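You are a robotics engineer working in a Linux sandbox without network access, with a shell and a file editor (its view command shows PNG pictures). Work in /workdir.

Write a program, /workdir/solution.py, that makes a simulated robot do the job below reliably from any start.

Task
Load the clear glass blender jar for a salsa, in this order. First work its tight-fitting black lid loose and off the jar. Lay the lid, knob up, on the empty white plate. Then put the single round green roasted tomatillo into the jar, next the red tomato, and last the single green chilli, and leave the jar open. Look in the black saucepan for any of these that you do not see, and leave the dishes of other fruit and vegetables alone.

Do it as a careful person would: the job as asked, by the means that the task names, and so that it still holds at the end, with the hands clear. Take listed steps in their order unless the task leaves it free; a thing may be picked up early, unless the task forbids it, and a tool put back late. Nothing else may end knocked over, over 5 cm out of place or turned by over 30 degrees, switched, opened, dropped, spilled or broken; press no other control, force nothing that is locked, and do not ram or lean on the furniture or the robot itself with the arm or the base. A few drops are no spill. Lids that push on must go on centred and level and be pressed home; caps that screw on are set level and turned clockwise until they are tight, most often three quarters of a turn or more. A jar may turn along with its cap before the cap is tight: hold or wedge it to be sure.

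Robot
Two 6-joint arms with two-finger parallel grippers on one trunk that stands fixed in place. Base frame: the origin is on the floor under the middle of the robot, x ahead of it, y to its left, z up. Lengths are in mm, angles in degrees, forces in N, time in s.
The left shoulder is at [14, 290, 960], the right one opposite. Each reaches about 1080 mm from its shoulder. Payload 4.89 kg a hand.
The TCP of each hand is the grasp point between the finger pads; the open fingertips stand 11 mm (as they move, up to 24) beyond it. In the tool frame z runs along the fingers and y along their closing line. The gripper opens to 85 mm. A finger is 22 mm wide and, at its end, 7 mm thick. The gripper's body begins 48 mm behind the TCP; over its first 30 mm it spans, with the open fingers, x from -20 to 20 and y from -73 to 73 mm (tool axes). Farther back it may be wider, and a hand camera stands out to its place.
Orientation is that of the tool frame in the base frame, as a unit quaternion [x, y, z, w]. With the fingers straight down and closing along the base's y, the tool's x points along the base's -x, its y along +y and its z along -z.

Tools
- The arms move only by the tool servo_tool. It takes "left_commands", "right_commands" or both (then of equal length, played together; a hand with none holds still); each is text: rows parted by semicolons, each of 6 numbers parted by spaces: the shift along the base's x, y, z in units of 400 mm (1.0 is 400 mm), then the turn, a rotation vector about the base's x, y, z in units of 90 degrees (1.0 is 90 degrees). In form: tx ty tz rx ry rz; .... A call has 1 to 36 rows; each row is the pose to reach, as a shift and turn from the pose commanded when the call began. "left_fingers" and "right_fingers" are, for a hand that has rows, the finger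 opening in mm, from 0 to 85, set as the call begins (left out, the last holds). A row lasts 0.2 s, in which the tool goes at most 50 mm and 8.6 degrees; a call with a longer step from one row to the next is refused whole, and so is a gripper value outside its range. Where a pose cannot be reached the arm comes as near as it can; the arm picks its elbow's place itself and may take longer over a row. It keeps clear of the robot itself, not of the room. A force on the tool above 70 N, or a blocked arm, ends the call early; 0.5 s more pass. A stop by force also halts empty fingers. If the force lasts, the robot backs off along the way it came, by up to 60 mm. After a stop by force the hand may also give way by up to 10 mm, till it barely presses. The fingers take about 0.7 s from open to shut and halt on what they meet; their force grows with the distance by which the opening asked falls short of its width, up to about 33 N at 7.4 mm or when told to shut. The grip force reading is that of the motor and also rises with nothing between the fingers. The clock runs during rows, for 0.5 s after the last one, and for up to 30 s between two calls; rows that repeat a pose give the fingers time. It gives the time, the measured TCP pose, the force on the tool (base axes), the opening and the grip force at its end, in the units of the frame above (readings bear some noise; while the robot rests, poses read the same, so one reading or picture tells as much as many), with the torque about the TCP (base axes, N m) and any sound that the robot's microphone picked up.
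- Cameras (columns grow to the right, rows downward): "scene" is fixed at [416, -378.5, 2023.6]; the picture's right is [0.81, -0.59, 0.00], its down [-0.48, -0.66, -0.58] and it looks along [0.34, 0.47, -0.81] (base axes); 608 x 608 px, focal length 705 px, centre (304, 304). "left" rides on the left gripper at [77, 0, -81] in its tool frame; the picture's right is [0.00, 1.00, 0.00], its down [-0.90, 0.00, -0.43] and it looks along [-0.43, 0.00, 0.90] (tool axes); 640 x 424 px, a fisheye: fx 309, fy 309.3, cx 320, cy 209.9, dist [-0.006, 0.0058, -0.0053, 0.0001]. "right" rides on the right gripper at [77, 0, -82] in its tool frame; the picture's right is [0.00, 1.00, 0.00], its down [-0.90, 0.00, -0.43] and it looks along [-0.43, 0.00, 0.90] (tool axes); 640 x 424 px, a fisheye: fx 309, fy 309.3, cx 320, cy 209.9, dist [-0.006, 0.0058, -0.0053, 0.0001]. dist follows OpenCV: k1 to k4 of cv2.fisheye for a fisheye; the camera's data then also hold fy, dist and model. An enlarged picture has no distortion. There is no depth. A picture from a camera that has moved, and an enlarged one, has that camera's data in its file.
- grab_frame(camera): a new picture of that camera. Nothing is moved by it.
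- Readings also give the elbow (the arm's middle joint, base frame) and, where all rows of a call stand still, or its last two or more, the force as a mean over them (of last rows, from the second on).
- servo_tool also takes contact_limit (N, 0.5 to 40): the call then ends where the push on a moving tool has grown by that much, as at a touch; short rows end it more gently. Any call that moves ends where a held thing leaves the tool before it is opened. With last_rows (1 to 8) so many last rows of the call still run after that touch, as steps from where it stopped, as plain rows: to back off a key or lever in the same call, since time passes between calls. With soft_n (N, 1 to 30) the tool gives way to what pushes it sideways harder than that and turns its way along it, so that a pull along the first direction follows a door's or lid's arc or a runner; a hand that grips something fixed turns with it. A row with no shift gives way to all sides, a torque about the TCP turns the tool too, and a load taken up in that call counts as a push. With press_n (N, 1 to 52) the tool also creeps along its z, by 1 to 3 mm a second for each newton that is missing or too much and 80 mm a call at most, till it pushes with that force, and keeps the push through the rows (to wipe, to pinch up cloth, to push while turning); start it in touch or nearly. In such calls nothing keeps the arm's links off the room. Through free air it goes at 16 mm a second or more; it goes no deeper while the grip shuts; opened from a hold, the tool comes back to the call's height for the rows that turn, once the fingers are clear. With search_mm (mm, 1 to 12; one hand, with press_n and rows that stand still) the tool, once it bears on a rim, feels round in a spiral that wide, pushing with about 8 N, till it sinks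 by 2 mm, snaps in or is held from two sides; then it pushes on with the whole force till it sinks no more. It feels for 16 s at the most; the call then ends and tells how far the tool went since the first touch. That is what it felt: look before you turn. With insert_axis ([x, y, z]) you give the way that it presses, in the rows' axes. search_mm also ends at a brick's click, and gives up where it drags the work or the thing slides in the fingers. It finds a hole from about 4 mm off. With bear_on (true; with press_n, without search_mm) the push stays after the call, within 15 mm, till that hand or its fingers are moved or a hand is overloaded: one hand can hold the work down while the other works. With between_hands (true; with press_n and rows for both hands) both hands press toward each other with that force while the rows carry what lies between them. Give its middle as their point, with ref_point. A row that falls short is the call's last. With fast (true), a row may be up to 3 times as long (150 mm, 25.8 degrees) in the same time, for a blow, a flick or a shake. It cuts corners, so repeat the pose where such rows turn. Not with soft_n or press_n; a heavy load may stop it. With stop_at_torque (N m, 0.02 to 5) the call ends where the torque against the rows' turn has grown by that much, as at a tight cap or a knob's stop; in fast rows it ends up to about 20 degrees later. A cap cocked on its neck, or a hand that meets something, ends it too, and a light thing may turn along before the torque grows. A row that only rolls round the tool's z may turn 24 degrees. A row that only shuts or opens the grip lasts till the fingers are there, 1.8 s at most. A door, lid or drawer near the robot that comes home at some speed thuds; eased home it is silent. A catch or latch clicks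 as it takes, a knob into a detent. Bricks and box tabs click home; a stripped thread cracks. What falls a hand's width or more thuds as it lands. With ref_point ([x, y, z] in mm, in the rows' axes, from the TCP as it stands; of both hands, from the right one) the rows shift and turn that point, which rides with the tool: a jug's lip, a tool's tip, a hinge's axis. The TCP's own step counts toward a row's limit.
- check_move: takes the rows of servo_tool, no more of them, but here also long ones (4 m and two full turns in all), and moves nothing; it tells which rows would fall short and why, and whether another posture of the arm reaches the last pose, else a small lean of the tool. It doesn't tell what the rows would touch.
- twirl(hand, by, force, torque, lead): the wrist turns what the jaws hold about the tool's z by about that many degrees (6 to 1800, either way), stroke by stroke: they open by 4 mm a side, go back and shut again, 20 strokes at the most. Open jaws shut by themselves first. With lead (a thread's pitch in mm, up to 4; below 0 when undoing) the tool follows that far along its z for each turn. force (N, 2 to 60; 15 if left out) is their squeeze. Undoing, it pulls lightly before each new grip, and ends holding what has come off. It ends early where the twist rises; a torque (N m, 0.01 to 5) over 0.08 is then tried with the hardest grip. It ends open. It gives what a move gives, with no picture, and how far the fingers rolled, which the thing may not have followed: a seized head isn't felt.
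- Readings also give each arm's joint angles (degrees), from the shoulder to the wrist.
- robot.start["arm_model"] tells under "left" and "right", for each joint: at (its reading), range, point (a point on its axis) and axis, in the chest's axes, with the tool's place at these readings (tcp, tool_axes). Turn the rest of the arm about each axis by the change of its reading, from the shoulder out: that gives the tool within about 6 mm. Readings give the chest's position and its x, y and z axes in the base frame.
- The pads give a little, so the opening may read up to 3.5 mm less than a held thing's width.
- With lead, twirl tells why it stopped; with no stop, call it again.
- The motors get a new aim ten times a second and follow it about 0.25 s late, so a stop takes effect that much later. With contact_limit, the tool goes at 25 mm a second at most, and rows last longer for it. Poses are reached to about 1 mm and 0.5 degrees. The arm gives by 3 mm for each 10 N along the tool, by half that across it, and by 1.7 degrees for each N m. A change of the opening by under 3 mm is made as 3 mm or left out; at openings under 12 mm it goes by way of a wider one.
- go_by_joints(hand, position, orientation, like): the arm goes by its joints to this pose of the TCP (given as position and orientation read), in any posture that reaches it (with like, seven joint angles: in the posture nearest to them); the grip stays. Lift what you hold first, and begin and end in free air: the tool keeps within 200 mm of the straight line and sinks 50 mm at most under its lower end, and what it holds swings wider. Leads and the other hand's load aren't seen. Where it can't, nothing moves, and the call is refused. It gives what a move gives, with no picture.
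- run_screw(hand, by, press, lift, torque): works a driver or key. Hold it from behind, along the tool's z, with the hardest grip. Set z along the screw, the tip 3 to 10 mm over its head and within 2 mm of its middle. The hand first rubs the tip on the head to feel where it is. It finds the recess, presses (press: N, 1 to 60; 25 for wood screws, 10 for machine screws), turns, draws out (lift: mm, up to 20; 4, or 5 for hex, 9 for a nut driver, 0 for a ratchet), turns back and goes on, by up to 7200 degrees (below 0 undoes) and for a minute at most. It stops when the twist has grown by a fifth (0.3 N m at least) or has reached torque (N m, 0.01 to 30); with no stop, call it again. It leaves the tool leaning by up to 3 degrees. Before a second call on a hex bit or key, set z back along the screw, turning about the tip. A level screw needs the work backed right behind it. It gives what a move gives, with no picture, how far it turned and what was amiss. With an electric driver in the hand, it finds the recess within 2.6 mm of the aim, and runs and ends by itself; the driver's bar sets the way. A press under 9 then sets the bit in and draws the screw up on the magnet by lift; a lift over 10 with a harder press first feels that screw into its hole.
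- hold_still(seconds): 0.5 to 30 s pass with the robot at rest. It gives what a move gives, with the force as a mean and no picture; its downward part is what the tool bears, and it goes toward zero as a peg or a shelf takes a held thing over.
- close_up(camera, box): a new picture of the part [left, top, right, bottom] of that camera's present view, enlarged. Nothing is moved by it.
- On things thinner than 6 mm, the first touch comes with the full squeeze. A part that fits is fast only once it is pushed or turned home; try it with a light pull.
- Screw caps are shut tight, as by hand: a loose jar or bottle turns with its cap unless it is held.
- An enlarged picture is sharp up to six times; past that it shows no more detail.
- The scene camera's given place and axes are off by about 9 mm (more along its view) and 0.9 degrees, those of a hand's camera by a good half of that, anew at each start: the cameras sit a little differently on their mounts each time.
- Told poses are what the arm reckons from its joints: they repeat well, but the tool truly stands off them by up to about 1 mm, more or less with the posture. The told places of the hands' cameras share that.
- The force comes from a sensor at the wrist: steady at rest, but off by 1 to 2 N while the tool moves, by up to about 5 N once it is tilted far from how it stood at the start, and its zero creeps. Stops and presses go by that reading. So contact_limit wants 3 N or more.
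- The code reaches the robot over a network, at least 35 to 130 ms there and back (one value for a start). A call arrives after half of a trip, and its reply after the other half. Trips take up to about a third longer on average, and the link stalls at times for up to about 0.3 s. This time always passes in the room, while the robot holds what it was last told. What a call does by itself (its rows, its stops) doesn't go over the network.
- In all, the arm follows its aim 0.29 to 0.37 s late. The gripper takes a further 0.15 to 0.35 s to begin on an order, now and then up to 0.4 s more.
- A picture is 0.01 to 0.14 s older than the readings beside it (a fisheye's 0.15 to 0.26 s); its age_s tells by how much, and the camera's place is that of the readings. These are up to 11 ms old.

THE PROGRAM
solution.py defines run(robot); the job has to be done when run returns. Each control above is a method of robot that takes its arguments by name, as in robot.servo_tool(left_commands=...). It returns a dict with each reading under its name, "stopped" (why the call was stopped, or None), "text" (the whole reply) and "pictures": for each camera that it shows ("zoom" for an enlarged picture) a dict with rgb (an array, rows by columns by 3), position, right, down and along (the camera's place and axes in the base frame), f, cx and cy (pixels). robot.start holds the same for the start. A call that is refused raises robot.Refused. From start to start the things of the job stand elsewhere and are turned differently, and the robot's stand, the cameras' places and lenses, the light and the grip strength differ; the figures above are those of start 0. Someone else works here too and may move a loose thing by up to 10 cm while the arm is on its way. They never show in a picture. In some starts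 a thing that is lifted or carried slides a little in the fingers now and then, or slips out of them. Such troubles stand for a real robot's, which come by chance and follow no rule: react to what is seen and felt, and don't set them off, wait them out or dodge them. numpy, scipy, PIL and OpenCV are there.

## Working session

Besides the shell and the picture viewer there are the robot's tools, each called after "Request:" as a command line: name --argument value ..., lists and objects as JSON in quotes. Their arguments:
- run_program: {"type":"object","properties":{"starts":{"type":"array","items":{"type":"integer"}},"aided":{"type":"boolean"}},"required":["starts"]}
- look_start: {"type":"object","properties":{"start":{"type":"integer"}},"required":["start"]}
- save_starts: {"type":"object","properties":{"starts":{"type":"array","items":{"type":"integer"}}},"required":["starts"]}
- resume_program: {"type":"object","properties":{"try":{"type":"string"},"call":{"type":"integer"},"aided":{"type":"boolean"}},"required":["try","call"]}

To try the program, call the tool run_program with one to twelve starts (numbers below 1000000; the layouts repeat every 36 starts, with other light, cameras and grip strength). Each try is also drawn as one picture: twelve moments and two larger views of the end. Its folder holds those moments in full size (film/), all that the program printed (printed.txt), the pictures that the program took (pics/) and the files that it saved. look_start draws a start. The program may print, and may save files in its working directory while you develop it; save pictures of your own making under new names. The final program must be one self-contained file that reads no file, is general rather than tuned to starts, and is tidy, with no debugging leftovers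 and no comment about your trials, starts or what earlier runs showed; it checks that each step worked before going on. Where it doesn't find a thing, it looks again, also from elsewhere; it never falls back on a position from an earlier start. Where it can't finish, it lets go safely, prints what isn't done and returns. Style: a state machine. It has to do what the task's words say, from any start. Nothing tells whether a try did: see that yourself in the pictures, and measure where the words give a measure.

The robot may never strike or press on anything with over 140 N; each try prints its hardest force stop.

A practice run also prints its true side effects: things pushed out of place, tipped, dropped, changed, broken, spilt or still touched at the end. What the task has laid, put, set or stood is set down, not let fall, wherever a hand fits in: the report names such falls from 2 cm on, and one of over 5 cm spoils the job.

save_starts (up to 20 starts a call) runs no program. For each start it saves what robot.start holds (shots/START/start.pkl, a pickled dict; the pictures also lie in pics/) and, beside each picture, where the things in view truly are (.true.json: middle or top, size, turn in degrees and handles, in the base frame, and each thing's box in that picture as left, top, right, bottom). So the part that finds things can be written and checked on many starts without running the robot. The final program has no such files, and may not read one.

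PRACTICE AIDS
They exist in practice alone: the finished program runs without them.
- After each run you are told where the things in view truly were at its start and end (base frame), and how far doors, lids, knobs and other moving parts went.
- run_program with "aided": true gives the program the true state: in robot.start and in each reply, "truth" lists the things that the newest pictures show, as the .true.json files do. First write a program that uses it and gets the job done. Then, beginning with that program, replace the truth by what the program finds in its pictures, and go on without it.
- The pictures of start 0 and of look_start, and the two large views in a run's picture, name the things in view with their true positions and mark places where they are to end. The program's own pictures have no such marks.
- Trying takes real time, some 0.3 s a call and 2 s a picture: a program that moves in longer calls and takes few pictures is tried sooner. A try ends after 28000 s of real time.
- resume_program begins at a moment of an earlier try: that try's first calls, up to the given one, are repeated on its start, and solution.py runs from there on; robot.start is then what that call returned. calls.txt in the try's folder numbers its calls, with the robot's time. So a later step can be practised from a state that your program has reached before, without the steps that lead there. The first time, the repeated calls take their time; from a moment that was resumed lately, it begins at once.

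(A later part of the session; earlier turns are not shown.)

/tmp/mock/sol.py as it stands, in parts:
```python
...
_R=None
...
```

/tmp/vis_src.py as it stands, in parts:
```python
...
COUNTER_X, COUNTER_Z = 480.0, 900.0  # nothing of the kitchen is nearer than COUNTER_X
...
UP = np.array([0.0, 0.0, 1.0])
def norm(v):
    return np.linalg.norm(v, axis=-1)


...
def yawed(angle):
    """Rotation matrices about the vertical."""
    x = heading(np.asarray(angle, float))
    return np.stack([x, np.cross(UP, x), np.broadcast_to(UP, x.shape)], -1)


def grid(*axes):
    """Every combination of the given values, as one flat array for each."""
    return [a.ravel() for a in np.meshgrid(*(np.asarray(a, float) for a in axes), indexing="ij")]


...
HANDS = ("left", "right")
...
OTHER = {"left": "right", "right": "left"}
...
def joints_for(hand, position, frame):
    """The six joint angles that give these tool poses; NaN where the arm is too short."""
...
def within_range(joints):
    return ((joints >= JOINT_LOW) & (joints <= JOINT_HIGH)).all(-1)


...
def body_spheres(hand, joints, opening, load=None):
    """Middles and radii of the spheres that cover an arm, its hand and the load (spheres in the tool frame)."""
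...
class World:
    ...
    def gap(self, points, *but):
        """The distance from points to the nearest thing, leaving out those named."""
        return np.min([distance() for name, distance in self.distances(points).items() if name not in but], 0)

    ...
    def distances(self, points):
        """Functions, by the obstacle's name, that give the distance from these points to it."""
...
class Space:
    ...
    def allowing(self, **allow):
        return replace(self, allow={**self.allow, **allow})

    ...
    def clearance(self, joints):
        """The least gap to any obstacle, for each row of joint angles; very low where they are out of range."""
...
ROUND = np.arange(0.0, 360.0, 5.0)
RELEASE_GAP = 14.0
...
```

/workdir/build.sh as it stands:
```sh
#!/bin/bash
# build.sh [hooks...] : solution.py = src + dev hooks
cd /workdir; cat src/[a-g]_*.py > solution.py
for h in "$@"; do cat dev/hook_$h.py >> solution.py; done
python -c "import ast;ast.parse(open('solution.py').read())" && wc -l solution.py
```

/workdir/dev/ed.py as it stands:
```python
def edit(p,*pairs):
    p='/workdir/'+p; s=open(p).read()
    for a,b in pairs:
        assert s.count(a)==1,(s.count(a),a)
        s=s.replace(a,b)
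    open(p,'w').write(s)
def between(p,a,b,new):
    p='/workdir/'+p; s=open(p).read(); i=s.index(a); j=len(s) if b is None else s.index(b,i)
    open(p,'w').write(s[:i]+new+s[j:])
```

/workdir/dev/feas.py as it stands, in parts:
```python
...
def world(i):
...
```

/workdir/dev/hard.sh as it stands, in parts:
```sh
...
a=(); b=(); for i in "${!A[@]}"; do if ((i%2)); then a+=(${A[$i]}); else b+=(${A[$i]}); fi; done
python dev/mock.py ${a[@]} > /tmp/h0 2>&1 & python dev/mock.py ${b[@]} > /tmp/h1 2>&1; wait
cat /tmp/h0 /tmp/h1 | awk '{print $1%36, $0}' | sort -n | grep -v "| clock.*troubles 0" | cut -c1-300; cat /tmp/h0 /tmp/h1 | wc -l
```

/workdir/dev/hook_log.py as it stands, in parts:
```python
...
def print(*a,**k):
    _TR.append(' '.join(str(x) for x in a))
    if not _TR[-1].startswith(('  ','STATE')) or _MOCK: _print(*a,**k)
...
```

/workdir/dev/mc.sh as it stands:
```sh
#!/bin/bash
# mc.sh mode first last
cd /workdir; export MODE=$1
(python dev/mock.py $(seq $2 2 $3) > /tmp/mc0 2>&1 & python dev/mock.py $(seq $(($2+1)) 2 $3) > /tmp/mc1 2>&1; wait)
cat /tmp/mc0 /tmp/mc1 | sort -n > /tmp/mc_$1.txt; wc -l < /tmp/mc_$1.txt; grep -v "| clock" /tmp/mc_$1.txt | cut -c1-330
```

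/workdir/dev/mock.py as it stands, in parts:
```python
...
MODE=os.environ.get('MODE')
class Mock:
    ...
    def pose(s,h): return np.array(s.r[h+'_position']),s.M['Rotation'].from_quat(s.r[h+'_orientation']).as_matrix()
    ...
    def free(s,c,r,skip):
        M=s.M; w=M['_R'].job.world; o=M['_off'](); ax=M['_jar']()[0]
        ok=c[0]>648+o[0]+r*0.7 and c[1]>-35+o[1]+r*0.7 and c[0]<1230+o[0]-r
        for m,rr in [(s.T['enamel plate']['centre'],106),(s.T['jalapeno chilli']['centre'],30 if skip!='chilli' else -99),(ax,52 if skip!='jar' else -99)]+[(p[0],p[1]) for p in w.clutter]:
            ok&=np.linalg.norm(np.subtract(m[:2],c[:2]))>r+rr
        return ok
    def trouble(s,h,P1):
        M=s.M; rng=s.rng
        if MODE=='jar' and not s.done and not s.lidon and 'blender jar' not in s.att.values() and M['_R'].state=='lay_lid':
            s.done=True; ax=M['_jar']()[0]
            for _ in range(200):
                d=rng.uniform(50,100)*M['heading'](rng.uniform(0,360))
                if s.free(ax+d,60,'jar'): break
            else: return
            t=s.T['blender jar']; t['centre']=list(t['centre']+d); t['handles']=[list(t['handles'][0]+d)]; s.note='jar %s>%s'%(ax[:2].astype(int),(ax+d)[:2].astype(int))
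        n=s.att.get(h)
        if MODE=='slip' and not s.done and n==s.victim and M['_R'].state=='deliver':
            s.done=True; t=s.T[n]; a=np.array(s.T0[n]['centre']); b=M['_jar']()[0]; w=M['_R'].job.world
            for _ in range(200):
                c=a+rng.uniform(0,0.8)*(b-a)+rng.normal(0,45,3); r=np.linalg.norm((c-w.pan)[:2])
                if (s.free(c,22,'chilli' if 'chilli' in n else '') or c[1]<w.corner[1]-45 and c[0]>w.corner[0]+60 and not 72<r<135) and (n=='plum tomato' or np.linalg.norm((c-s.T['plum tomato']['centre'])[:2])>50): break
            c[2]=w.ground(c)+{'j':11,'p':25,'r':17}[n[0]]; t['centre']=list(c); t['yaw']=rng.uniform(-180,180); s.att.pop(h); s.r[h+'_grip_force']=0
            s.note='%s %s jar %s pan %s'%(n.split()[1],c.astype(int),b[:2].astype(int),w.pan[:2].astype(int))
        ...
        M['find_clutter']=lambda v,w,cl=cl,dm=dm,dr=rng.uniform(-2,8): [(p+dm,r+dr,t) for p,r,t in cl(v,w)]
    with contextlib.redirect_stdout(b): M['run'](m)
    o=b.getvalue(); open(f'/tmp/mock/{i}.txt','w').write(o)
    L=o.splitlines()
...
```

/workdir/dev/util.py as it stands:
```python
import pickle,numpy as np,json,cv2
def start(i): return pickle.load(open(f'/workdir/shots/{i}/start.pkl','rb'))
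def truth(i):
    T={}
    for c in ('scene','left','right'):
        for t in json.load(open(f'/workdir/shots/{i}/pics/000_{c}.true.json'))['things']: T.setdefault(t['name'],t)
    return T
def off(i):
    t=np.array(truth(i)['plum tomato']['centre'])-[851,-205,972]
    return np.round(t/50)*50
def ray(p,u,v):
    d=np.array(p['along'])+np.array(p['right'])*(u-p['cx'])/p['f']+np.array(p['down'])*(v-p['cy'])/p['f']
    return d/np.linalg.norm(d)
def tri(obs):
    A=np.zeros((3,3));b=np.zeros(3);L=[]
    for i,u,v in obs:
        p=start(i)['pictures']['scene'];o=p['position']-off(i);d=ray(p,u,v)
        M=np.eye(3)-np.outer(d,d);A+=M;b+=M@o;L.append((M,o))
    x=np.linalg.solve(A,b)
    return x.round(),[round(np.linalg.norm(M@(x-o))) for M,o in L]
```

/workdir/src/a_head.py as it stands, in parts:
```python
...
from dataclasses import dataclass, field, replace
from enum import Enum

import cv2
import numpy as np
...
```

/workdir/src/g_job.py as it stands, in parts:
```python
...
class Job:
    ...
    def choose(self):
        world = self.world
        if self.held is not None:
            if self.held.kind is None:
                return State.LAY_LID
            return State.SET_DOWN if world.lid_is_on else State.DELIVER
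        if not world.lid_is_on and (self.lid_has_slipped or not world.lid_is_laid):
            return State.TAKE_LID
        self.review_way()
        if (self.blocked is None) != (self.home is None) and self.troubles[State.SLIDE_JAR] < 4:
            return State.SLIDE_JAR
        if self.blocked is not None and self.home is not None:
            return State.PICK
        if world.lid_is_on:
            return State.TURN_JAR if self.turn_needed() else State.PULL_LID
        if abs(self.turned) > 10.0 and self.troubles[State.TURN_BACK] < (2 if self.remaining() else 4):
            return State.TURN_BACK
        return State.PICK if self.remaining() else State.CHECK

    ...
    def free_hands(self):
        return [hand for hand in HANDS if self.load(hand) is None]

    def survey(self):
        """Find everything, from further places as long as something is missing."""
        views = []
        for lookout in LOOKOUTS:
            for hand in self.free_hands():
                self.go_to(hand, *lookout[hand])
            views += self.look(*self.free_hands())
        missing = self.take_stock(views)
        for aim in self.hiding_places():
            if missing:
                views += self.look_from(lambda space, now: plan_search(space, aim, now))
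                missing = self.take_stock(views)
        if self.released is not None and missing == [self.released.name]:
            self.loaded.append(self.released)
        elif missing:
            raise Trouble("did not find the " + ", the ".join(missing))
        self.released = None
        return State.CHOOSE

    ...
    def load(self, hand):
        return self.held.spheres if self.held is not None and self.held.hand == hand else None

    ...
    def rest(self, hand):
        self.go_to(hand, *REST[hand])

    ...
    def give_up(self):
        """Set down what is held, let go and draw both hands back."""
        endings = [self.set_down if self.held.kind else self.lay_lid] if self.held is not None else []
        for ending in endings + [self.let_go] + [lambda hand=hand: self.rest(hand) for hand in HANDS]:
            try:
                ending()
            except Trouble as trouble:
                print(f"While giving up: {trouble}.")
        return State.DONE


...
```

```bash
cd /workdir && cat src/b_arm.py; cat dev/replay.py
```

```text
# ---------------------------------------------------------------- the arms

HANDS = ("left", "right")
SIDE = {"left": 1.0, "right": -1.0}
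OTHER = {"left": "right", "right": "left"}
UPPER_ARM, FOREARM, WRIST_SIDE, WRIST_RISE, WRIST_TO_TCP = 425.0, 392.0, 134.0, 100.0, 242.0
JOINT_LOW = np.array([-160.0, -88.0, 17.0, -58.0, 14.0, -172.0])
JOINT_HIGH = np.array([160.0, 105.0, 155.0, 265.0, 166.0, 172.0])
OPEN = 85.0
FOREARM_SPHERES, HAND_SPHERES = slice(5, 16), slice(28, None)  # parts of what body_spheres gives
CAMERA_PLACE = np.array([77.0, 0.0, -81.4])
CAMERA_AXES = np.array([[0.0, 1.0, 0.0], [-0.9032, 0.0, -0.4292], [-0.4292, 0.0, 0.9032]])  # right, down, along


def arm_base(hand):
    return np.array([60.0, 420.0 * SIDE[hand], 960.0])


def joints_for(hand, position, frame):
    """The six joint angles that give these tool poses; NaN where the arm is too short."""
    side, x, z = SIDE[hand], frame[..., 0], frame[..., 2]
    wrist = position - WRIST_TO_TCP * z - arm_base(hand)
    with np.errstate(invalid="ignore"):
        swing = bearing(wrist) + side * np.degrees(np.arcsin(WRIST_SIDE / norm(wrist[..., :2])))
        out, across = heading(swing), heading(swing + 90.0)
        rise = unit(np.cross(z, across))
        far, high = dot(wrist - WRIST_RISE * rise, out), (wrist - WRIST_RISE * rise)[..., 2]
        bend = np.arccos((far ** 2 + high ** 2 - UPPER_ARM ** 2 - FOREARM ** 2) / (2 * UPPER_ARM * FOREARM))
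    lean = np.arctan2(far, high) - np.arctan2(FOREARM * np.sin(bend), UPPER_ARM + FOREARM * np.cos(bend))
    nod = lean + bend + np.arctan2(rise[..., 2], dot(rise, out))
    tilt = np.arccos(np.clip(-side * dot(z, across), -1.0, 1.0))
    roll = side * np.arctan2(dot(np.cross(rise, x), z), -dot(rise, x))
    return np.degrees(np.stack([-side * np.radians(swing), lean, bend, nod, tilt, roll], -1))


def within_range(joints):
    return ((joints >= JOINT_LOW) & (joints <= JOINT_HIGH)).all(-1)


def arm_shape(hand, joints):
    """Tool position, tool frame and the arm's links (start, end, radius, sphere count) at these joint angles."""
    side, base = SIDE[hand], arm_base(hand)
    out, across = heading(-side * joints[..., 0]), heading(90.0 - side * joints[..., 0])
    lean, bend, nod, tilt, roll = (np.radians(joints[..., i:i + 1]) for i in range(1, 6))
    elbow = base + UPPER_ARM * (np.sin(lean) * out + np.cos(lean) * UP)
    joint = elbow + FOREARM * (np.sin(lean + bend) * out + np.cos(lean + bend) * UP)
    rise = np.cos(nod - lean - bend) * out + np.sin(nod - lean - bend) * UP
    inward = -side * across
    wrist = joint + WRIST_SIDE * inward + WRIST_RISE * rise
    z = np.cos(tilt) * inward + np.sin(tilt) * np.cross(across, rise)
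    x = -np.cos(roll) * rise + side * np.sin(roll) * np.cross(z, rise)
    links = ((base + WRIST_SIDE * inward, elbow + WRIST_SIDE * inward, 62.0, 5),
             (elbow, joint, 44.0, 9),
             (joint - 15.0 * inward, joint + WRIST_SIDE * inward, 43.0, 5),
             (wrist - 112.0 * rise, wrist + 12.0 * rise, 43.0, 4),
             (wrist - 22.0 * z, wrist + 112.0 * z, 42.0, 5))
    return wrist + WRIST_TO_TCP * z, np.stack([x, np.cross(z, x), z], -1), links


def fingertip(opening):
    """How far the fingertips stand beyond the TCP."""
    return np.sqrt(57.5 ** 2 - (opening / 2 - 5.5) ** 2) - 33.0


def pad_corners(opening):
    return np.stack(grid([-11, 11], [-opening / 2 - 7, opening / 2 + 7], [fingertip(opening)]), -1)


def hand_spheres(opening):
    """Spheres (x, y, z, radius) in the tool frame that cover the gripper and its camera."""
    half, tip = opening / 2, fingertip(opening)
    knuckle = np.array([half + 23.0, tip - 51.0])
    crank = np.array([61.0 + 0.05 * opening, -93.0 + 0.2 * (OPEN - opening)])
    pivot = np.array([13.0, -80.0])
    finger = [(7.5, half + 3.5, tip - back, 3.8) for back in (3.5, 14.0, 25.0)]
    finger += [(5.0, half + 9.0, tip - 35.0, 9.0), (6.0, *knuckle, 8.5), (6.0, *crank, 9.0),
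               (6.0, *(knuckle + crank) / 2, 8.5), (12.0, half + 5.0, tip - 47.0, 8.5),
               (12.0, *(pivot + (half + 5.0, tip - 47.0)) / 2, 8.5)]
    spheres = [(sx * x, sy * y, z, r) for x, y, z, r in finger for sx in (-1, 1) for sy in (-1, 1)]
    spheres += [(0, y, -85, 26) for y in (-20, 20)] + [(0, 0, -112, 39), (54, 0, -116, 15)]
    spheres += [(x, y, z, 12) for x, z in ((78, -95), (90, -99), (86, -110)) for y in (-7, 7)]
    return np.array(spheres, float)


def body_spheres(hand, joints, opening, load=None):
    """Middles and radii of the spheres that cover an arm, its hand and the load (spheres in the tool frame)."""
    position, frame, links = arm_shape(hand, joints)
    tool = hand_spheres(opening) if load is None else np.vstack([hand_spheres(opening), load])
    middles = [a[..., None, :] + np.linspace(0, 1, n)[:, None] * (b - a)[..., None, :] for a, b, _, n in links]
    middles.append(position[..., None, :] + tool[:, :3] @ np.swapaxes(frame, -1, -2))
    return np.concatenate(middles, -2), np.concatenate([np.full(n, r) for _, _, r, n in links] + [tool[:, 3]])


"""replay.py pattern part names: vision on the logged pictures; prints err(true/false score)"""
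exec(open('/workdir/dev/vis.py').read())
_fit=fit; AWAY=[None]
def fit(views, outline, guesses, spacing, slack, near=None):
    if AWAY[0] is not None and len(guesses): guesses=guesses[norm((guesses[:,:3]-AWAY[0])[:,:2])>45]
    return _fit(views, outline, guesses, spacing, slack, None)
want=sys.argv[3].split(','); OUT=[]
def both(name,why,e,f,truth):
    if name not in want: return
    AWAY[0]=None; x=f(); a=SC[-1]; AWAY[0]=truth; f(); b=SC[-1]; AWAY[0]=None
    x=x.middle if isinstance(x,Item) else x
    OUT.append((name,why,e['run'],os.path.basename(e['file']),999 if x is None else norm((x-truth)[:2]),a,b))
rng=np.random.default_rng(0)
for run in data.runs(sys.argv[1])[int(sys.argv[2])::2]:
    G=hand_looks(run); o=offs(run); groups=[]
    for e in G:
        g=groups[-1] if groups else None
        if g and g[-1]['why']==e['why'] and (e['why']=='survey' and len(g)<4 or e['why'] in('measure_jar','measure_handle','measure') and e['cam']=='right' and e['n']==g[-1]['n']+1): g.append(e)
        else: groups.append([e])
    for g in groups:
        e=g[-1]; why=e['why'] if e['why']!='look_from' else e['state']+'1'; vs=[V(x) for x in g]; j,hy=true_jar(e)
        w=World(jar=j,handle=hy,knob=true_knob(e),corner=o+[648,-35,900],pan=o+[850.5,-241,947],plate=at_height(T(e,'enamel plate'),900),clutter=e['world']['clutter'])
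        d=np.r_[rng.uniform(-60,60,2),0]; S=why=='survey'
        if S and not w.clutter: w.clutter=find_clutter(vs,w)
        if S: both('corner',why,e,lambda:find_corner([V(x,False) for x in g]),w.corner); both('pan',why,e,lambda:find_pan(vs,w),w.pan)
        if S or why=='measure': both('plate',why,e,lambda:find_plate(vs,w,None if S else w.plate+d),w.plate)
        if S and not e['held'] or why=='measure_knob': both('knob',why+str(int(w.lid_is_on)),e,lambda:find_knob(vs,w,None if S else w.knob+d),w.knob)
        if S and not w.lid_is_on or why in('measure_jar','measure_handle','peek1'): both('jar',why+str(len(vs)),e,lambda:find_jar(vs,w,j+d),j)
        for k in RECIPE:
            c=T(e,NAMES[k]); inj=norm((c-j)[:2])<60 and c[2]<1000
            if why=='peek1' and 'in' in want and norm((vs[0].place-j)[:2])<80:
                spots = np.vstack([places_about(at_height(w.jar, z), 42.0, 4.0) for z in (COLLAR_Z + 20.0, CONTENTS_Z - 15.0)]); spots = spots[norm(spots[:, :2] - w.jar[:2]) < 42.0]
                s=colour_share(k,vs[0],spots).max(); OUT.append(('in',k.name+str(int(inj)),run,os.path.basename(e['file']),0,s,s))
            if inj or e['held'] and e['held'][1]==k.name: continue
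            if S: both(k.name,why,e,lambda:find_item(k,vs,w),c)
            elif why=='measure_item' and k.name in e['items'] and min(e['items'],key=lambda n:norm(e['items'][n][0]-pose_of(e)[0]))==k.name: both(k.name,why,e,lambda:find_item(k,vs,w,c+d),c)
pickle.dump(OUT,open(f'/tmp/replay{sys.argv[2]}.pkl','wb'))
```

```bash
cd /workdir && python - <<'EOF'
exec(open('dev/ed.py').read())
edit('dev/mock.py',("""        n=s.att.get(h)
        if MODE=='slip'""","""        if MODE in('jar2','jar4') and not s.done and M['_R'].state=='deliver' and (MODE=='jar4' or s.att.get(h)==s.victim):
            s.done=True; ax=M['_jar']()[0]
            for _ in range(200):
                d=rng.uniform(70,100)*M['heading'](rng.uniform(-30,100) if rng.random()<0.7 else rng.uniform(0,360))
                if MODE=='jar4': d=np.array([80.,30,0])
                if s.free(ax+d,60,'jar'): break
            else: return
            t=s.T['blender jar']; t['centre']=list(t['centre']+d); t['handles']=[list(t['handles'][0]+d)]; s.note='%s jar %s>%s'%(s.att.get(h),ax[:2].astype(int),(ax+d)[:2].astype(int))
        n=s.att.get(h)
        if MODE=='slip'"""))
EOF
MODE=jar4 NOISE=1 timeout 500 python dev/mock.py 4 40 76 112 | cut -c1-400; grep -n "STATE\|Could" /tmp/mock/4.txt | head -40; awk '$2>135 && $2<185' runs/069_start328/calls.txt | tr '\n' ';'; ls runs/069_start328/pics | grep png | tr '\n' ' ' | cut -c1-900
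```

```text
4 roasted tomatillo jar [854 297]>[934 327] slides 0 | Could not put it into the jar: the right hand cannot reach it. clock 296 calls 250 cpu 20 troubles 1
40 roasted tomatillo jar [854 297]>[934 327] slides 0 | Could not put it into the jar: the right hand cannot reach it. clock 292 calls 244 cpu 18 troubles 1
76 roasted tomatillo jar [854 297]>[934 327] slides 0 | Could not put it into the jar: the right hand cannot reach it. clock 291 calls 241 cpu 20 troubles 1
112 roasted tomatillo jar [854 297]>[934 327] slides 0 | Could not put it into the jar: the right hand cannot reach it. clock 292 calls 243 cpu 21 troubles 1
2:STATE calibrate t=0
17:STATE survey t=18
26:STATE turn_jar t=30
36:STATE pull_lid t=49
53:STATE lay_lid t=79
63:STATE turn_back t=94
75:STATE pick t=113
88:STATE deliver t=135
92:Could not put it into the jar: the right hand cannot reach it.
93:STATE recover t=140
94:STATE survey t=140
99:STATE deliver t=145
100:STATE set_down t=145
106:STATE pick t=158
117:STATE deliver t=177
124:STATE peek t=187
127:STATE pick t=193
137:STATE deliver t=214
138:STATE set_down t=214
144:STATE pick t=225
153:STATE deliver t=244
160:STATE peek t=254
163:STATE pick t=258
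171:STATE deliver t=272
178:STATE peek t=282
181:STATE check t=284
182:STATE survey t=284
101 135.1 s grab_frame;102 135.2 s grab_frame;103 137.0 s check_move;104 142.7 s servo_tool;105 143.4 s check_move;106 147.3 s servo_tool;107 147.4 s grab_frame;108 147.5 s check_move;109 152.0 s servo_tool;110 153.3 s servo_tool;111 154.6 s servo_tool;112 154.7 s check_move;113 156.4 s servo_tool;114 156.7 s check_move;115 161.4 s servo_tool;116 161.5 s grab_frame;117 161.6 s grab_frame;118 161.9 s check_move;119 164.4 s servo_tool;120 164.5 s grab_frame;121 164.7 s check_move;122 166.9 s servo_tool;123 167.0 s grab_frame;124 168.2 s check_move;125 173.8 s servo_tool;126 174.1 s check_move;127 178.6 s servo_tool;128 178.7 s grab_frame;129 179.8 s check_move;130 184.8 s servo_tool;131 184.9 s grab_frame;000_left.png 000_right.png 000_scene.png 003_left.png 007_right.png 010_left.png 013_right.png 014_left.png 018_left.png 019_right.png 023_right.png 030_left.png 031_right.png 036_left.png 037_right.png 044_left.png 055_left.png 061_left.png 063_right.png 073_left.png 093_left.png 094_right.png 104_left.png 110_left.png 111_right.png 121_left.png 122_right.png 128_right.png 139_left.png 140_right.png 143_left.png 146_left.png 152_left.png 156_left.png 159_left.png 162_left.png 166_left.png 169_left.png 172_left.png 176_left.png 179_left.png 182_left.png 186_left.png 189_left.png 192_left.png 196_left.png 199_left.png 202_left.png 206_left.png 209_left.png 212_left.png 216_left.png 219_left.png 222_left.png 226_left.png 229_left.png 232_left.png 235_left.png 239_left.png 242_left.png 245_left.png 248_left.png 252_left.png 255_left.png 258_left.png 261_left.png 
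```

```bash
cd /workdir && cat runs/069_start328/pics/003_left.json | head -c 700; echo; cat > dev/picmock.py <<'EOF'
"""picmock.py rundir : the program with its real vision on a try's saved pictures, on the ideal mock arm"""
import sys,json,glob,os,cv2,numpy as np
run=os.path.abspath(sys.argv[1]); i=int(run.split('start')[1])%36
t=open('/workdir/dev/mock.py').read().split('import pickle\nMAPS')[0]; exec(t)
src=''.join(open(f).read() for f in sorted(glob.glob('/workdir/src/[a-g]_*.py')))+open('/workdir/dev/hook_log.py').read()+'\n_MOCK=True\n'
os.chdir('/tmp/mock'); open('/tmp/mock/sol2.py','w').write(src)
M={'__name__':'__main__'}; exec(compile(src,'/tmp/mock/sol2.py','exec'),M)
pics=[f for f in sorted(glob.glob(run+'/pics/*.png')) if '/000_' not in f]
class Stop(BaseException): pass
class PM(Mock):
    def trouble(s,*a): pass
    def grab_frame(s,camera):
        f=pics.pop(0); assert camera in os.path.basename(f),(camera,f)
        d=json.load(open(f[:-4]+'.json')); d={k:np.array(v) if isinstance(v,list) else v for k,v in d.items()}; d['rgb']=cv2.imread(f)[...,::-1]
        p,R=s.pose(camera); print('  PIC',os.path.basename(f),'off %.1f'%np.linalg.norm(p+R@M['CAMERA_PLACE']-d['position']))
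        return {'pictures':{camera:d}}
def stop(self): raise Stop
if len(sys.argv)>2: M['Job'].set_down_real=M['Job'].set_down; M['Job'].set_down=stop
try: M['run'](PM(i,M))
except Stop: exec(open(sys.argv[2]).read())
EOF
cat > /tmp/probe.py <<'EOF'
job=M['_R'].job; globals().update({k:v for k,v in M.items() if not k.startswith('_') and k not in('print','run')})
import pickle
w=job.world; h=job.held
print('corner',w.corner,'jar',w.jar,'handle',w.handle,'plate',w.plate,'knob',w.knob,'pan',w.pan); print('clutter',[(np.round(m[:2]),round(r)) for m,r,t in w.clutter]); print('items',w.items)
print('held',h.middle,'\n',h.frame,'\n',h.spheres,h.width)
try: print(job.set_down_real())
except Exception as e: print('EXC',e)
EOF
timeout 500 python dev/picmock.py runs/069_start328 /tmp/probe.py 2>&1 | grep -v "^  #" | cut -c1-260 | tail -70
```

```text
{"position": [502.8, 339.2, 1413.1], "right": [0.0876, 0.9961, -0.0003], "down": [0.6487, -0.0568, 0.7589], "along": [0.756, -0.0666, -0.6513], "f": 309.0, "cx": 320.0, "cy": 209.9, "fy": 309.3, "dist": [-0.006, 0.0058, -0.0053, 0.0001], "model": "fisheye", "age_s": 0.201}
  SEE find_item tomato [ 847.7 -205.3  972. ] yaw 95 0.59 err 3
  SEE find_item tomatillo [ 887.4 -284.7  964. ] yaw 0 0.54 err 2
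STATE turn_jar t=30
  PIC 044_left.png off 1.1
  SEE find_knob  [ 854.4  297.6 1168. ]  0.77 err 1
  PIC 055_left.png off 1.1
  SEE find_knob  [ 854.8  296.6 1168. ]  0.68 err 1
STATE pull_lid t=49
  PIC 061_left.png off 0.8
  PIC 063_right.png off 1.3
  SEE find_jar  [854.6 296.  900. ]  0.55 err 2
  SEE find_handle  -97.7  0.58 err 1
  PIC 073_left.png off 1.2
  SEE find_knob  [ 855.9  296.9 1168. ]  0.77 err 2
STATE lay_lid t=79
  PIC 093_left.png off 1.0
  PIC 094_right.png off 0.6
  SEE find_plate  [765.2 708.1 900. ]  0.48 err 1
  PIC 104_left.png off 0.5
  SEE find_knob  [765.6 707.5 945. ]  0.69 err 2
STATE turn_back t=95
  PIC 110_left.png off 1.0
  PIC 111_right.png off 1.1
  SEE find_jar  [856.3 297.7 900. ]  0.53 err 1
  PIC 121_left.png off 1.3
  PIC 122_right.png off 0.9
  SEE find_jar  [861.8 296.7 900. ]  0.43 err 6
STATE pick t=114
  PIC 128_right.png off 1.5
  SEE find_pan  [ 850.6 -240.   947. ]  0.65 
  SEE find_item tomatillo [ 888.  -285.3  964. ] yaw 0 0.51 err 1
STATE deliver t=132
  PIC 139_left.png off 0.7
  PIC 140_right.png off 1.0
  SEE find_jar  [934.4 328.1 900. ]  0.55 err 85 BIG
Could not put it into the jar: the right hand cannot reach it.
STATE recover t=137
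STATE survey t=137
  PIC 143_left.png off 0.7
  PIC 146_left.png off 1.0
  SEE find_pan  None  0.21 
  SEE find_pan  None  0.27 
  SEE find_plate  [763.3 706.9 900. ]  0.67 err 3
  SEE find_knob  [762.  704.4 945. ]  0.54 err 5
  SEE find_jar  [936.4 328.  900. ]  0.53 err 87 BIG
  SEE find_handle  -12.9  0.5 err 0
  SEE find_item chilli [991.1 494.7 912. ] yaw 81 0.64 err 8
  SEE find_item tomato None  0.26 
  PIC 152_left.png off 1.0
  SEE find_pan  [ 850.9 -237.   947. ]  0.67 
  SEE find_plate  [763.3 706.9 900. ]  0.67 err 3
  SEE find_knob  [761.8 704.3 945. ]  0.55 err 5
  SEE find_jar  [936.2 327.9 900. ]  0.53 err 86 BIG
  SEE find_handle  -12.9  0.5 err 0
  SEE find_item chilli [991.1 494.7 912. ] yaw 81 0.64 err 8
  SEE find_item tomato [ 851.1 -206.6  972. ] yaw 72 0.63 err 2
STATE deliver t=153
END clock 153 calls 128 cpu 20 troubles 1
corner [646.44 -35.   900.  ] jar [936.2  327.89 900.  ] handle -12.930000000000007 plate [763.34 706.9  900.  ] knob [761.82 704.27 945.  ] pan [ 850.94 -237.    947.  ]
clutter [(array([1131.,  605.]), 60), (array([1181.,  640.]), 60), (array([1186.,  575.]), 60), (array([1236.,  235.]), 60), (array([1236.,  610.]), 60), (array([1241.,  350.]), 60), (array([1241.,  545.]), 60), (array([1161.,  380.]), 49), (array([1116.,  400
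items {Kind(name='chilli', length=66.0, width=26.0, height=24.0, reds=(-0.8, -0.2), yellows=(-0.04, 0.6), tone=(-6.0, 8.0, -2.0)): Item(kind=Kind(name='chilli', length=66.0, width=26.0, height=24.0, reds=(-0.8, -0.2), yellows=(-0.04, 0.6), tone=(-6.0, 8.0, -2.
held [-0.64167932 -0.01346312 11.4231417 ] 
 [[ 6.11633052e-01 -7.73981629e-01  1.63882417e-01]
 [-7.47609936e-01 -6.33208052e-01 -2.00317115e-01]
 [ 2.58813434e-01  4.45039277e-07 -9.65927330e-01]] 
 [[-9.47495850e-01  3.73527696e-01  1.13412005e+01  1.80000000e+01]
 [-6.41679323e-01 -1.34631185e-02  1.14231417e+01  1.80000000e+01]
 [-3.35862797e-01 -4.00453933e-01  1.15050829e+01  1.80000000e+01]] 36
STATE set_down t=153
EXC there is no free spot
```

```bash
cd /workdir && cat > /tmp/probe.py <<'EOF'
job=M['_R'].job; globals().update({k:v for k,v in M.items() if not k.startswith('_') and k not in('print','run')})
w=job.world; h=job.held; hand=h.hand; kind=h.kind
print('clutter',[(int(m[0]),int(m[1]),round(r)) for m,r,t in w.clutter])
x, y = grid(w.corner[0] + np.arange(60, 330, 30), w.corner[1] + np.arange(70, 700, 30))
spots = np.c_[x, y, np.full(len(x), COUNTER_Z + kind.height / 2)]
room=np.minimum(w.gap(spots + 60.0 * UP, "counter", "stove"),w.gap(spots,'counter'))
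print(len(spots),(room>50).sum())
space = job.space(hand, kind.width + RELEASE_GAP).allowing(counter=6.0)
for spot in spots[room>50][::25]:
    fr=yawed(ROUND[::2])@h.frame; P=spot-fr@h.middle; q=joints_for(hand,P,fr); ok=within_range(q)
    c=space.clearance(q); k=np.argmax(c)
    if not ok.any(): print(spot,'no range'); continue
    m,r=body_spheres(hand,q[k],space.opening,space.load)
    print(spot,ok.sum(),'best %.1f'%c[k],{n:(round(float((d()-r).min()),1),int(np.argmin(d()-r))) for n,d in w.distances(m).items() if (d()-r).min()<30},len(r))
EOF
timeout 500 python dev/picmock.py runs/069_start328 /tmp/probe.py 2>&1 | sed -n '/^END/,$p' | cut -c1-400
```

```text
END clock 153 calls 128 cpu 25 troubles 1
clutter [(1131, 605, 60), (1181, 640, 60), (1186, 575, 60), (1236, 235, 60), (1236, 610, 60), (1241, 350, 60), (1241, 545, 60), (1161, 380, 49), (1116, 400, 47), (1241, 670, 40), (1176, 245, 29), (1126, 665, 27), (1071, 415, 25), (1186, 515, 25)]
189 142
[706.44  35.   917.  ] 34 best 5.0 {'counter': (-1.0, 74), 'stove': (21.0, 45)} 77
[736.44 245.   917.  ] 4 best 5.0 {'counter': (-1.0, 74)} 77
[766.44 455.   917.  ] no range
[826.44 125.   917.  ] 8 best -16.6 {'counter': (-1.0, 74)} 77
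[856.44 485.   917.  ] no range
[916.44 455.   917.  ] no range
```

```bash
cd /workdir && cat > /tmp/probe.py <<'EOF'
job=M['_R'].job
print('left at',job.driver.pose('left')[0]); job.rest('left'); print(job.set_down_real(), job.world.items[M['TOMATILLO']].middle)
EOF
timeout 500 python dev/picmock.py runs/069_start328 /tmp/probe.py 2>&1 | sed -n '/^END/,$p' | cut -c1-200; cat dev/hook_truth.py; cat dev/ed.py
```

```text
END clock 153 calls 128 cpu 23 troubles 1
left at [ 788.1 -125.6 1135.4]
  #130 158.3 l rows24 {'left_fingers': 85.0} [500.0, 470.0, 1340.0] F [0.0, 0.0, 0.0] op 85.0 0  
STATE set_down t=158
  #132 163.7 r rows23  [704.1, 95.0, 988.2] F [0.0, 0.0, 0.0] op 36 17.099999999999998   | tomatillo [706, 96, 977] y-86 t29
  #134 165.3 r rows4  [704.1, 95.0, 946.2] F [0.0, 0.0, 0.0] op 36 17.099999999999998   | tomatillo [706, 96, 935] y-86 t29
  #136 169.0 r rows10 {'contact_limit': 3.5} [704.1, 95.0, 928.2] F [0.0, 0.0, 0.0] op 36 17.099999999999998   | tomatillo [706, 96, 917] y-86 t29
  #137 170.0 r rows1 {'right_fingers': 50.0} [704.1, 95.0, 928.2] F [0.0, 0.0, 0.0] op 50.0 0  
  #139 171.6 r rows4  [704.1, 95.0, 988.2] F [0.0, 0.0, 0.0] op 50.0 0  
State.CHOOSE [706.43655405  94.98435548 916.99998346]


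# ======================= DEV: truth instead of vision (mock only) =======================
def _c(n): return np.array(_R.truth[n]['centre'],float) if n in _R.truth else None
def _jar():
    t=_R.truth['blender jar']; h=np.array(t['handles'][0],float); return at_height(h-106.7*heading(t['yaw']),COUNTER_Z),t['yaw']
_OFF=[]
def _off():
    if not _OFF: _OFF.append(np.round((_c('plum tomato')-[851,-205,972])/50)*50)
    return _OFF[0]
class View:
    def __init__(s,p,c): s.place=p[0]+p[1]@CAMERA_PLACE; s.axes=CAMERA_AXES@p[1].T
    def hide(s,*a): pass
def find_mount_error(views): return np.zeros(3)
def find_aim_error(views): return np.zeros(2)
def find_cast(views,c): return np.zeros(3)
def find_corner(views): return np.array([648,-35,900.])+_off()
def find_pan(views,world,near=None): return np.array([850.5,-241,947.])+_off()
def find_plate(views,world,near=None): return at_height(_c('enamel plate'),COUNTER_Z)
def find_knob(views,world,near=None): return np.array(_R.truth['blender lid']['handles'][0],float)
def find_jar(views,world,near=None): return _jar()[0]
def find_handle(views,world,near=None): return _jar()[1]
def find_item(kind,views,world,near=None):
    return Item(kind,_c(_N[kind]),_R.truth[_N[kind]]['yaw']) if _N[kind] in _R.truth and not is_in_jar(kind,0,0) else None
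def is_in_jar(kind,views,world): return norm((_c(_N[kind])-_jar()[0])[:2])<60
def find_clutter(views,world):
    p=_R.start['pictures']['scene']; im=p['rgb'].astype(float)+4
    r,g,b=im[...,0],im[...,1],im[...,2]
    m=((r>1.9*g)&(g>1.25*b)&(r>70)).astype(int)
    X,Y=np.meshgrid(np.arange(1060,1150,4.)+_off()[0],np.arange(-100,600,4.)); sc=0
    for z in np.linspace(920,1170,12):
        for dx,dy in ((0,0),(20,0),(-20,0),(0,20),(0,-20)):
            d=np.stack([X+dx,Y+dy,X*0+z],-1)-p['position']; zz=d@p['along']
            uv=np.stack([p['cx']+p['f']*(d@p['right'])/zz,p['cy']+p['f']*(d@p['down'])/zz],-1).round().astype(int)
            ok=(uv>=0).all(-1)&(uv<608).all(-1); uv=uv.clip(0,607)
            sc=sc+m[uv[...,1],uv[...,0]]*ok
    w=sc>=sc.max()-1; ob=np.array([X[w].mean(),Y[w].mean()])
    if sc.max()<5: ob=np.array([1100,400])+_off()[:2]
    return [(ob,45,1200),(ob+[65,-150],42,1200),(ob+[110,-200],40,1200),(ob+[60,130],35,1200),(ob+[20,230],50,1200)]
def edit(p,*pairs):
    p='/workdir/'+p; s=open(p).read()
    for a,b in pairs:
        assert s.count(a)==1,(s.count(a),a)
        s=s.replace(a,b)
    open(p,'w').write(s)
def between(p,a,b,new):
    p='/workdir/'+p; s=open(p).read(); i=s.index(a); j=len(s) if b is None else s.index(b,i)
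    open(p,'w').write(s[:i]+new+s[j:])
```

```bash
cd /workdir && python - <<'EOF'
exec(open('dev/ed.py').read())
edit('src/g_job.py',
('''        """Find everything, from further places as long as something is missing."""
''','''        """Find everything, from further places as long as something is missing.

        With a load in hand, the hand that looked makes way, and what is still missing is left till the load is down.
        """
'''),
('''        if self.released is not None and missing == [self.released.name]:
''','''        if self.held is not None:
            self.rest(OTHER[self.held.hand])
        elif self.released is not None and missing == [self.released.name]:
'''),
('''        """Set down what is held, let go and draw both hands back."""
        endings = [self.set_down if self.held.kind else self.lay_lid] if self.held is not None else []
        for ending in endings + [self.let_go] + [lambda hand=hand: self.rest(hand) for hand in HANDS]:
''','''        """Draw the free hands back, then set down what is held and draw that hand back too."""
        endings = [self.let_go] + [partial(self.rest, hand) for hand in self.free_hands()]
        if self.held is not None:
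            endings += [self.set_down if self.held.kind else self.lay_lid, self.let_go]
            endings += [partial(self.rest, hand) for hand in HANDS]
        for ending in endings:
'''))
edit('src/a_head.py',("from enum import Enum\n","from enum import Enum\nfrom functools import partial\n"))
edit('dev/mock.py',("    with contextlib.redirect_stdout(b): M['run'](m)\n","""    if os.environ.get('HIDE'):
        def fh(kind,views,world,near=None,f1=M['find_item'],M=M,rng=np.random.default_rng(i+5),st={}):
            n=len(M['_R'].job.free_hands())*2
            if near is None and len(views)==n: st[kind]=rng.integers(0,4) if rng.random()<0.5 else 0
            if near is None and len(views)<n+st.get(kind,0) and M['_R'].job.troubles.total()>0: return None
            return f1(kind,views,world,near)
        M['find_item']=fh
    with contextlib.redirect_stdout(b): M['run'](m)
"""))
EOF
python -V; export HIDE=1 NOISE=1; (timeout 3000 dev/mc.sh jar2 0 71 > /tmp/r_jar2.txt 2>&1 &) ; sleep 570; cat /tmp/mc0 /tmp/mc1 | wc -l
```

```text
Python 3.13.15
69
```

```bash
sleep 40; cd /workdir; cat /tmp/r_jar2.txt; echo; grep -c "jar \[" /tmp/mc_jar2.txt; awk '{print $NF}' /tmp/mc_jar2.txt | sort | uniq -c
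```

```text
72
19 plum tomato jar [725   2]>[815 -34] slides 0 | Could not put it into the jar: there is no clear way for the left hand. clock 244 calls 215 cpu 25 troubles 3
30 roasted tomatillo jar [782 118]>[839 178] slides 2 | Could not pick an ingredient up: the left hand cannot reach it. clock 290 calls 244 cpu 22 troubles 1
35 roasted tomatillo jar [983 103]>[1062   76] slides 0 | Could not put it into the jar: the right hand cannot reach it. clock 403 calls 308 cpu 14 troubles 1
40 plum tomato jar [854 297]>[938 331] slides 0 | Could not put it into the jar: the right hand cannot reach it. clock 260 calls 221 cpu 17 troubles 1
46 plum tomato jar [777 120]>[823 176] slides 3 | Could not pick an ingredient up: the left hand cannot reach it. clock 229 calls 207 cpu 37 troubles 1

72
     67 0
      4 1
      1 3
```

```bash
cd /workdir; grep -n -A42 "STATE deliver" /tmp/mock/19.txt | sed -n '18,95p' | cut -c1-150; export HIDE=1 NOISE=1; (timeout 3000 dev/mc.sh slip 0 107 > /tmp/r_slip.txt 2>&1 &)
```

```text
100-  #134 153.8 r rows5  [797.1, -262.6, 1069.2] F [0.0, 0.0, 0.0] op 46.5 15.600000000000009   | tomato [799, -262, 1061] y-95 t67
101:STATE deliver t=154
102-  #136 156.8 r rows11  [725.6, -0.1, 1202.0] F [0.0, 0.0, 0.0] op 46.5 15.600000000000009   | jar [822, -10, 1017] y72 t0 tomato [727, 2, 1194] y-
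103-  #137 grab_frame left
104-  #138 grab_frame right
105-  #140 158.6 r rows5  [814.8, -37.7, 1201.6] F [0.0, 0.0, 0.0] op 46.5 15.600000000000009   | tomato [818, -35, 1194] y-102 t67
106-  #141 grab_frame left
107-  #142 grab_frame right
108-  #144 163.0 r rows4 {'contact_limit': 6.0} [814.8, -37.7, 1131.6] F [0.0, 0.0, 0.0] op 46.5 15.600000000000009   | tomato [818, -35, 1124] y-102 
109-  #145 164.0 r rows1 {'right_fingers': 60.5} [814.8, -37.7, 1131.6] F [0.0, 0.0, 0.0] op 60.5 0   | tomato [818, -35, 940] y-102 t67
110-  #147 165.6 r rows4  [814.8, -37.7, 1201.6] F [0.0, 0.0, 0.0] op 60.5 0  
111-STATE peek t=166
112-  #149 167.4 r rows5 {'right_fingers': 85.0} [786.1, -80.3, 1177.4] F [0.0, 0.0, 0.0] op 85.0 0  
113-  #150 grab_frame right
114-STATE pick t=167
115-  #152 173.4 r rows26 {'right_fingers': 85.0} [518.5, -445.7, 1339.5] F [0.0, 0.0, 0.0] op 85.0 0  
116-  #154 174.8 r rows3  [500.0, -450.0, 1340.0] F [0.0, 0.0, 0.0] op 85.0 0  
117-  #156 179.4 l rows19 {'left_fingers': 56.0} [892.3, 110.5, 1018.2] F [0.0, 0.0, 0.0] op 56.0 0  
118-  #157 grab_frame left
119-  #159 180.6 l rows2  [894.8, 109.8, 1004.9] F [0.0, 0.0, 0.0] op 56.0 0  
120-  #161 185.3 l rows4 {'contact_limit': 6.0} [898.5, 97.0, 929.6] F [0.0, 0.0, 0.0] op 56.0 0  
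121-  #162 186.3 l rows1 {'left_fingers': 29.0} [898.5, 97.0, 929.6] F [0.0, 0.0, 0.0] op 29.0 0  
122-  #163 187.3 l rows1 {'left_fingers': 20.3} [898.5, 97.0, 929.6] F [0.0, 0.0, 0.0] op 26 17.099999999999998  
123-  #165 189.1 l rows5  [894.1, 112.0, 1018.2] F [0.0, 0.0, 0.0] op 26 17.099999999999998   | chilli [889, 109, 999] y166 t6
124:STATE deliver t=189
125-Could not put it into the jar: there is no clear way for the left hand.
126-STATE recover t=189
127-STATE survey t=189
128-  #167 191.5 r rows8 {'right_fingers': 85.0} [700.0, -330.0, 1330.0] F [0.0, 0.0, 0.0] op 85.0 0  
129-  #168 grab_frame right
130-  #170 193.7 r rows7 {'right_fingers': 85.0} [670.0, -190.0, 1370.0] F [0.0, 0.0, 0.0] op 85.0 0  
131-  #171 grab_frame right
132-  #173 196.7 r rows11 {'right_fingers': 85.0} [500.0, -450.0, 1340.0] F [0.0, 0.0, 0.0] op 85.0 0  
133:STATE deliver t=197
134-Could not put it into the jar: there is no clear way for the left hand.
135-STATE recover t=197
136-STATE survey t=197
137-  #175 199.1 r rows8 {'right_fingers': 85.0} [700.0, -330.0, 1330.0] F [0.0, 0.0, 0.0] op 85.0 0  
138-  #176 grab_frame right
139-  #178 201.3 r rows7 {'right_fingers': 85.0} [670.0, -190.0, 1370.0] F [0.0, 0.0, 0.0] op 85.0 0  
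140-  #179 grab_frame right
141-  #181 204.3 r rows11 {'right_fingers': 85.0} [500.0, -450.0, 1340.0] F [0.0, 0.0, 0.0] op 85.0 0  
142:STATE deliver t=204
143-Could not put it into the jar: there is no clear way for the left hand.
144-STATE recover t=204
145-STATE survey t=204
146-  #183 206.7 r rows8 {'right_fingers': 85.0} [700.0, -330.0, 1330.0] F [0.0, 0.0, 0.0] op 85.0 0  
147-  #184 grab_frame right
148-  #186 208.9 r rows7 {'right_fingers': 85.0} [670.0, -190.0, 1370.0] F [0.0, 0.0, 0.0] op 85.0 0  
149-  #187 grab_frame right
150-  #189 211.9 r rows11 {'right_fingers': 85.0} [500.0, -450.0, 1340.0] F [0.0, 0.0, 0.0] op 85.0 0  
151:STATE deliver t=212
152-  #191 215.3 l rows13  [805.7, -38.1, 1197.1] F [0.0, 0.0, 0.0] op 26 17.099999999999998   | chilli [812, -36, 1179] y-177 t6
153-  #192 grab_frame left
154-  #193 grab_frame right
155-  #195 218.9 l rows3 {'contact_limit': 6.0} [805.7, -38.1, 1140.1] F [0.0, 0.0, 0.0] op 26 17.099999999999998   | chilli [812, -36, 1122] y-177 t6
156-  #196 219.9 l rows1 {'left_fingers': 40.0} [805.7, -38.1, 1140.1] F [0.0, 0.0, 0.0] op 40.0 0   | chilli [812, -36, 940] y-177 t6
157-  #198 221.5 l rows4  [805.7, -38.1, 1197.1] F [0.0, 0.0, 0.0] op 40.0 0  
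158-STATE peek t=222
159-  #200 226.1 l rows19 {'left_fingers': 85.0} [500.0, 470.0, 1340.0] F [0.0, 0.0, 0.0] op 85.0 0  
160-  #202 231.3 r rows22 {'right_fingers': 85.0} [761.0, -31.2, 1177.4] F [0.0, 0.0, 0.0] op 85.0 0  
161-  #203 grab_frame right
162-STATE check t=231
163-STATE survey t=231
164-  #205 233.9 l rows9 {'left_fingers': 85.0} [760.0, 520.0, 1330.0] F [0.0, 0.0, 0.0] op 85.0 0  
165-  #207 239.3 r rows23 {'right_fingers': 85.0} [700.0, -330.0, 1330.0] F [0.0, 0.0, 0.0] op 85.0 0  
166-  #208 grab_frame left
167-  #209 grab_frame right
168-  #211 241.7 l rows8 {'left_fingers': 85.0} [605.0, 330.0, 1370.0] F [0.0, 0.0, 0.0] op 85.0 0  
169-  #213 243.9 r rows7 {'right_fingers': 85.0} [670.0, -190.0, 1370.0] F [0.0, 0.0, 0.0] op 85.0 0  
170-  #214 grab_frame left
171-  #215 grab_frame right
172-The jar is loaded and open.
173-END clock 244 calls 215 cpu 25 troubles 3
```

```bash
cd /workdir; cat > dev/hook_far.py <<'EOF'


# ======================= DEV: pretend that the jar has gone out of the right hand's reach =======================
_FAR=[]
_drop0=plan_drop
def plan_drop(space,*a,**k):
    return None if _FAR and space.hand=='right' else _drop0(space,*a,**k)
_mj0=Job.measure_jar
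def _mj(self,hand):
    s=_mj0(self,hand)
    if _R.state=='deliver' and not _FAR and hand=='right':
        _FAR.append(1); print('FAR'); return None
    return s
Job.measure_jar=_mj
EOF
sleep 560; cat /tmp/mc0 /tmp/mc1 | wc -l
```

```text
47
```

```bash
sleep 420; cat /tmp/mc0 /tmp/mc1 | wc -l; cat /tmp/r_slip.txt
```

```text
66
```

```bash
cat /tmp/mc0 /tmp/mc1 | sort -n | grep -v "| clock" | cut -c1-330; cat /tmp/mc0 /tmp/mc1 | awk '{print $(NF-2)}' | sort -n | tail -5; sleep 540; cat /tmp/mc0 /tmp/mc1 | wc -l
```

```text
25 tomato [ 777 -357  972] jar [712  31] pan [ 800 -291] slides 2 | Could not pick an ingredient up: the left hand cannot reach it. clock 261 calls 215 cpu 67 troubles 2
36 tomato [1064  -13  925] jar [1021   98] pan [ 900 -241] slides 12 | Could not pick an ingredient up: the left hand cannot reach it. Not done: the tomato is not in the jar; the chilli is not in the jar. clock 588 calls 452 cpu 34 troubles 13
36
44
49
57
67
86
```

```bash
ps aux --sort=-%cpu | head -5 | cut -c1-150; tail -n2 /tmp/mc0 /tmp/mc1 | cut -c1-200; cat /tmp/mc0 /tmp/mc1 | sort -n | grep -v "| clock" | cut -c1-330; grep -v "^  #" /tmp/mock/36.txt | sed -n '12,50p' | tr '\n' ';' | cut -c1-1500
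```

```text
USER       PID %CPU %MEM    VSZ   RSS TTY      STAT START   TIME COMMAND
root         1  0.4  0.3  67696 14460 ?        S<Ll 06:12   4:07 /process_api --firecracker-init --addr 0.0.0.0:2024 --max-ws-buffer-size 32768 --bloc
==> /tmp/mc0 <==
88 tomato [ 898 -251  972] jar [901  15] pan [ 850 -291] slides 0 | clock 311 calls 257 cpu 17 troubles 1
90 tomato [ 880 -171  971] jar [803  37] pan [ 800 -291] slides 2 | Could not pick an ingredient up: the left hand cannot reach it. clock 260 calls 211 cpu 75 troubles 2

==> /tmp/mc1 <==
77 tomatillo [ 978 -191  963] jar [820  91] pan [ 850 -241] slides 12 | Could not pick an ingredient up: the left hand cannot reach it. Not done: the tomatillo is not in the jar; the tomato is not in 
79 tomatillo [ 849 -336  964] jar [704  44] pan [ 800 -291] slides 0 | clock 240 calls 197 cpu 27 troubles 1
25 tomato [ 777 -357  972] jar [712  31] pan [ 800 -291] slides 2 | Could not pick an ingredient up: the left hand cannot reach it. clock 261 calls 215 cpu 67 troubles 2
36 tomato [1064  -13  925] jar [1021   98] pan [ 900 -241] slides 12 | Could not pick an ingredient up: the left hand cannot reach it. Not done: the tomato is not in the jar; the chilli is not in the jar. clock 588 calls 452 cpu 34 troubles 13
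64 tomato [ 759 -334  972] jar [867 -53] pan [ 800 -391] slides 12 | Could not pick an ingredient up: the left hand cannot reach it. Not done: the tomato is not in the jar; the chilli is not in the jar. clock 515 calls 408 cpu 409 troubles 13
69 tomatillo [1031 -185  963] jar [874  58] pan [ 900 -241] slides 12 | Could not pick an ingredient up: the left hand cannot reach it. Not done: the tomatillo is not in the jar; the tomato is not in the jar; the chilli is not in the jar. clock 372 calls 317 cpu 155 troubles 13
77 tomatillo [ 978 -191  963] jar [820  91] pan [ 850 -241] slides 12 | Could not pick an ingredient up: the left hand cannot reach it. Not done: the tomatillo is not in the jar; the tomato is not in the jar; the chilli is not in the jar. clock 416 calls 344 cpu 286 troubles 13
90 tomato [ 880 -171  971] jar [803  37] pan [ 800 -291] slides 2 | Could not pick an ingredient up: the left hand cannot reach it. clock 260 calls 211 cpu 75 troubles 2
STATE pick t=189;STATE deliver t=208;STATE set_down t=208;STATE pick t=219;STATE deliver t=238;Could not put it into the jar: the load has left the fingers.;STATE recover t=241;STATE peek t=241;STATE survey t=248;STATE slide_jar t=294;STATE pick t=294;Could not pick an ingredient up: the left hand cannot reach it.;STATE recover t=302;STATE survey t=302;STATE slide_jar t=312;STATE pick t=312;Could not pick an ingredient up: the left hand cannot reach it.;STATE recover t=315;STATE survey t=315;STATE slide_jar t=343;STATE pick t=343;Could not pick an ingredient up: the left hand cannot reach it.;STATE recover t=343;STATE survey t=343;STATE slide_jar t=374;STATE pick t=374;Could not pick an ingredient up: the left hand cannot reach it.;STATE recover t=374;STATE survey t=374;STATE slide_jar t=386;STATE pick t=386;Could not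 pick an ingredient up: the left hand cannot reach it.;STATE recover t=389;STATE survey t=389;STATE slide_jar t=417;STATE pick t=417;Could not pick an ingredient up: the left hand cannot reach it.;STATE recover t=417;STATE survey t=417;
```

```bash
pkill -f dev/mock.py; cd /workdir && cat /tmp/mc0 /tmp/mc1 | grep -c . ; cat /tmp/mc0 /tmp/mc1 | grep -c "Not done"; ./build.sh log far
```

```text
86
4
2084 solution.py
```

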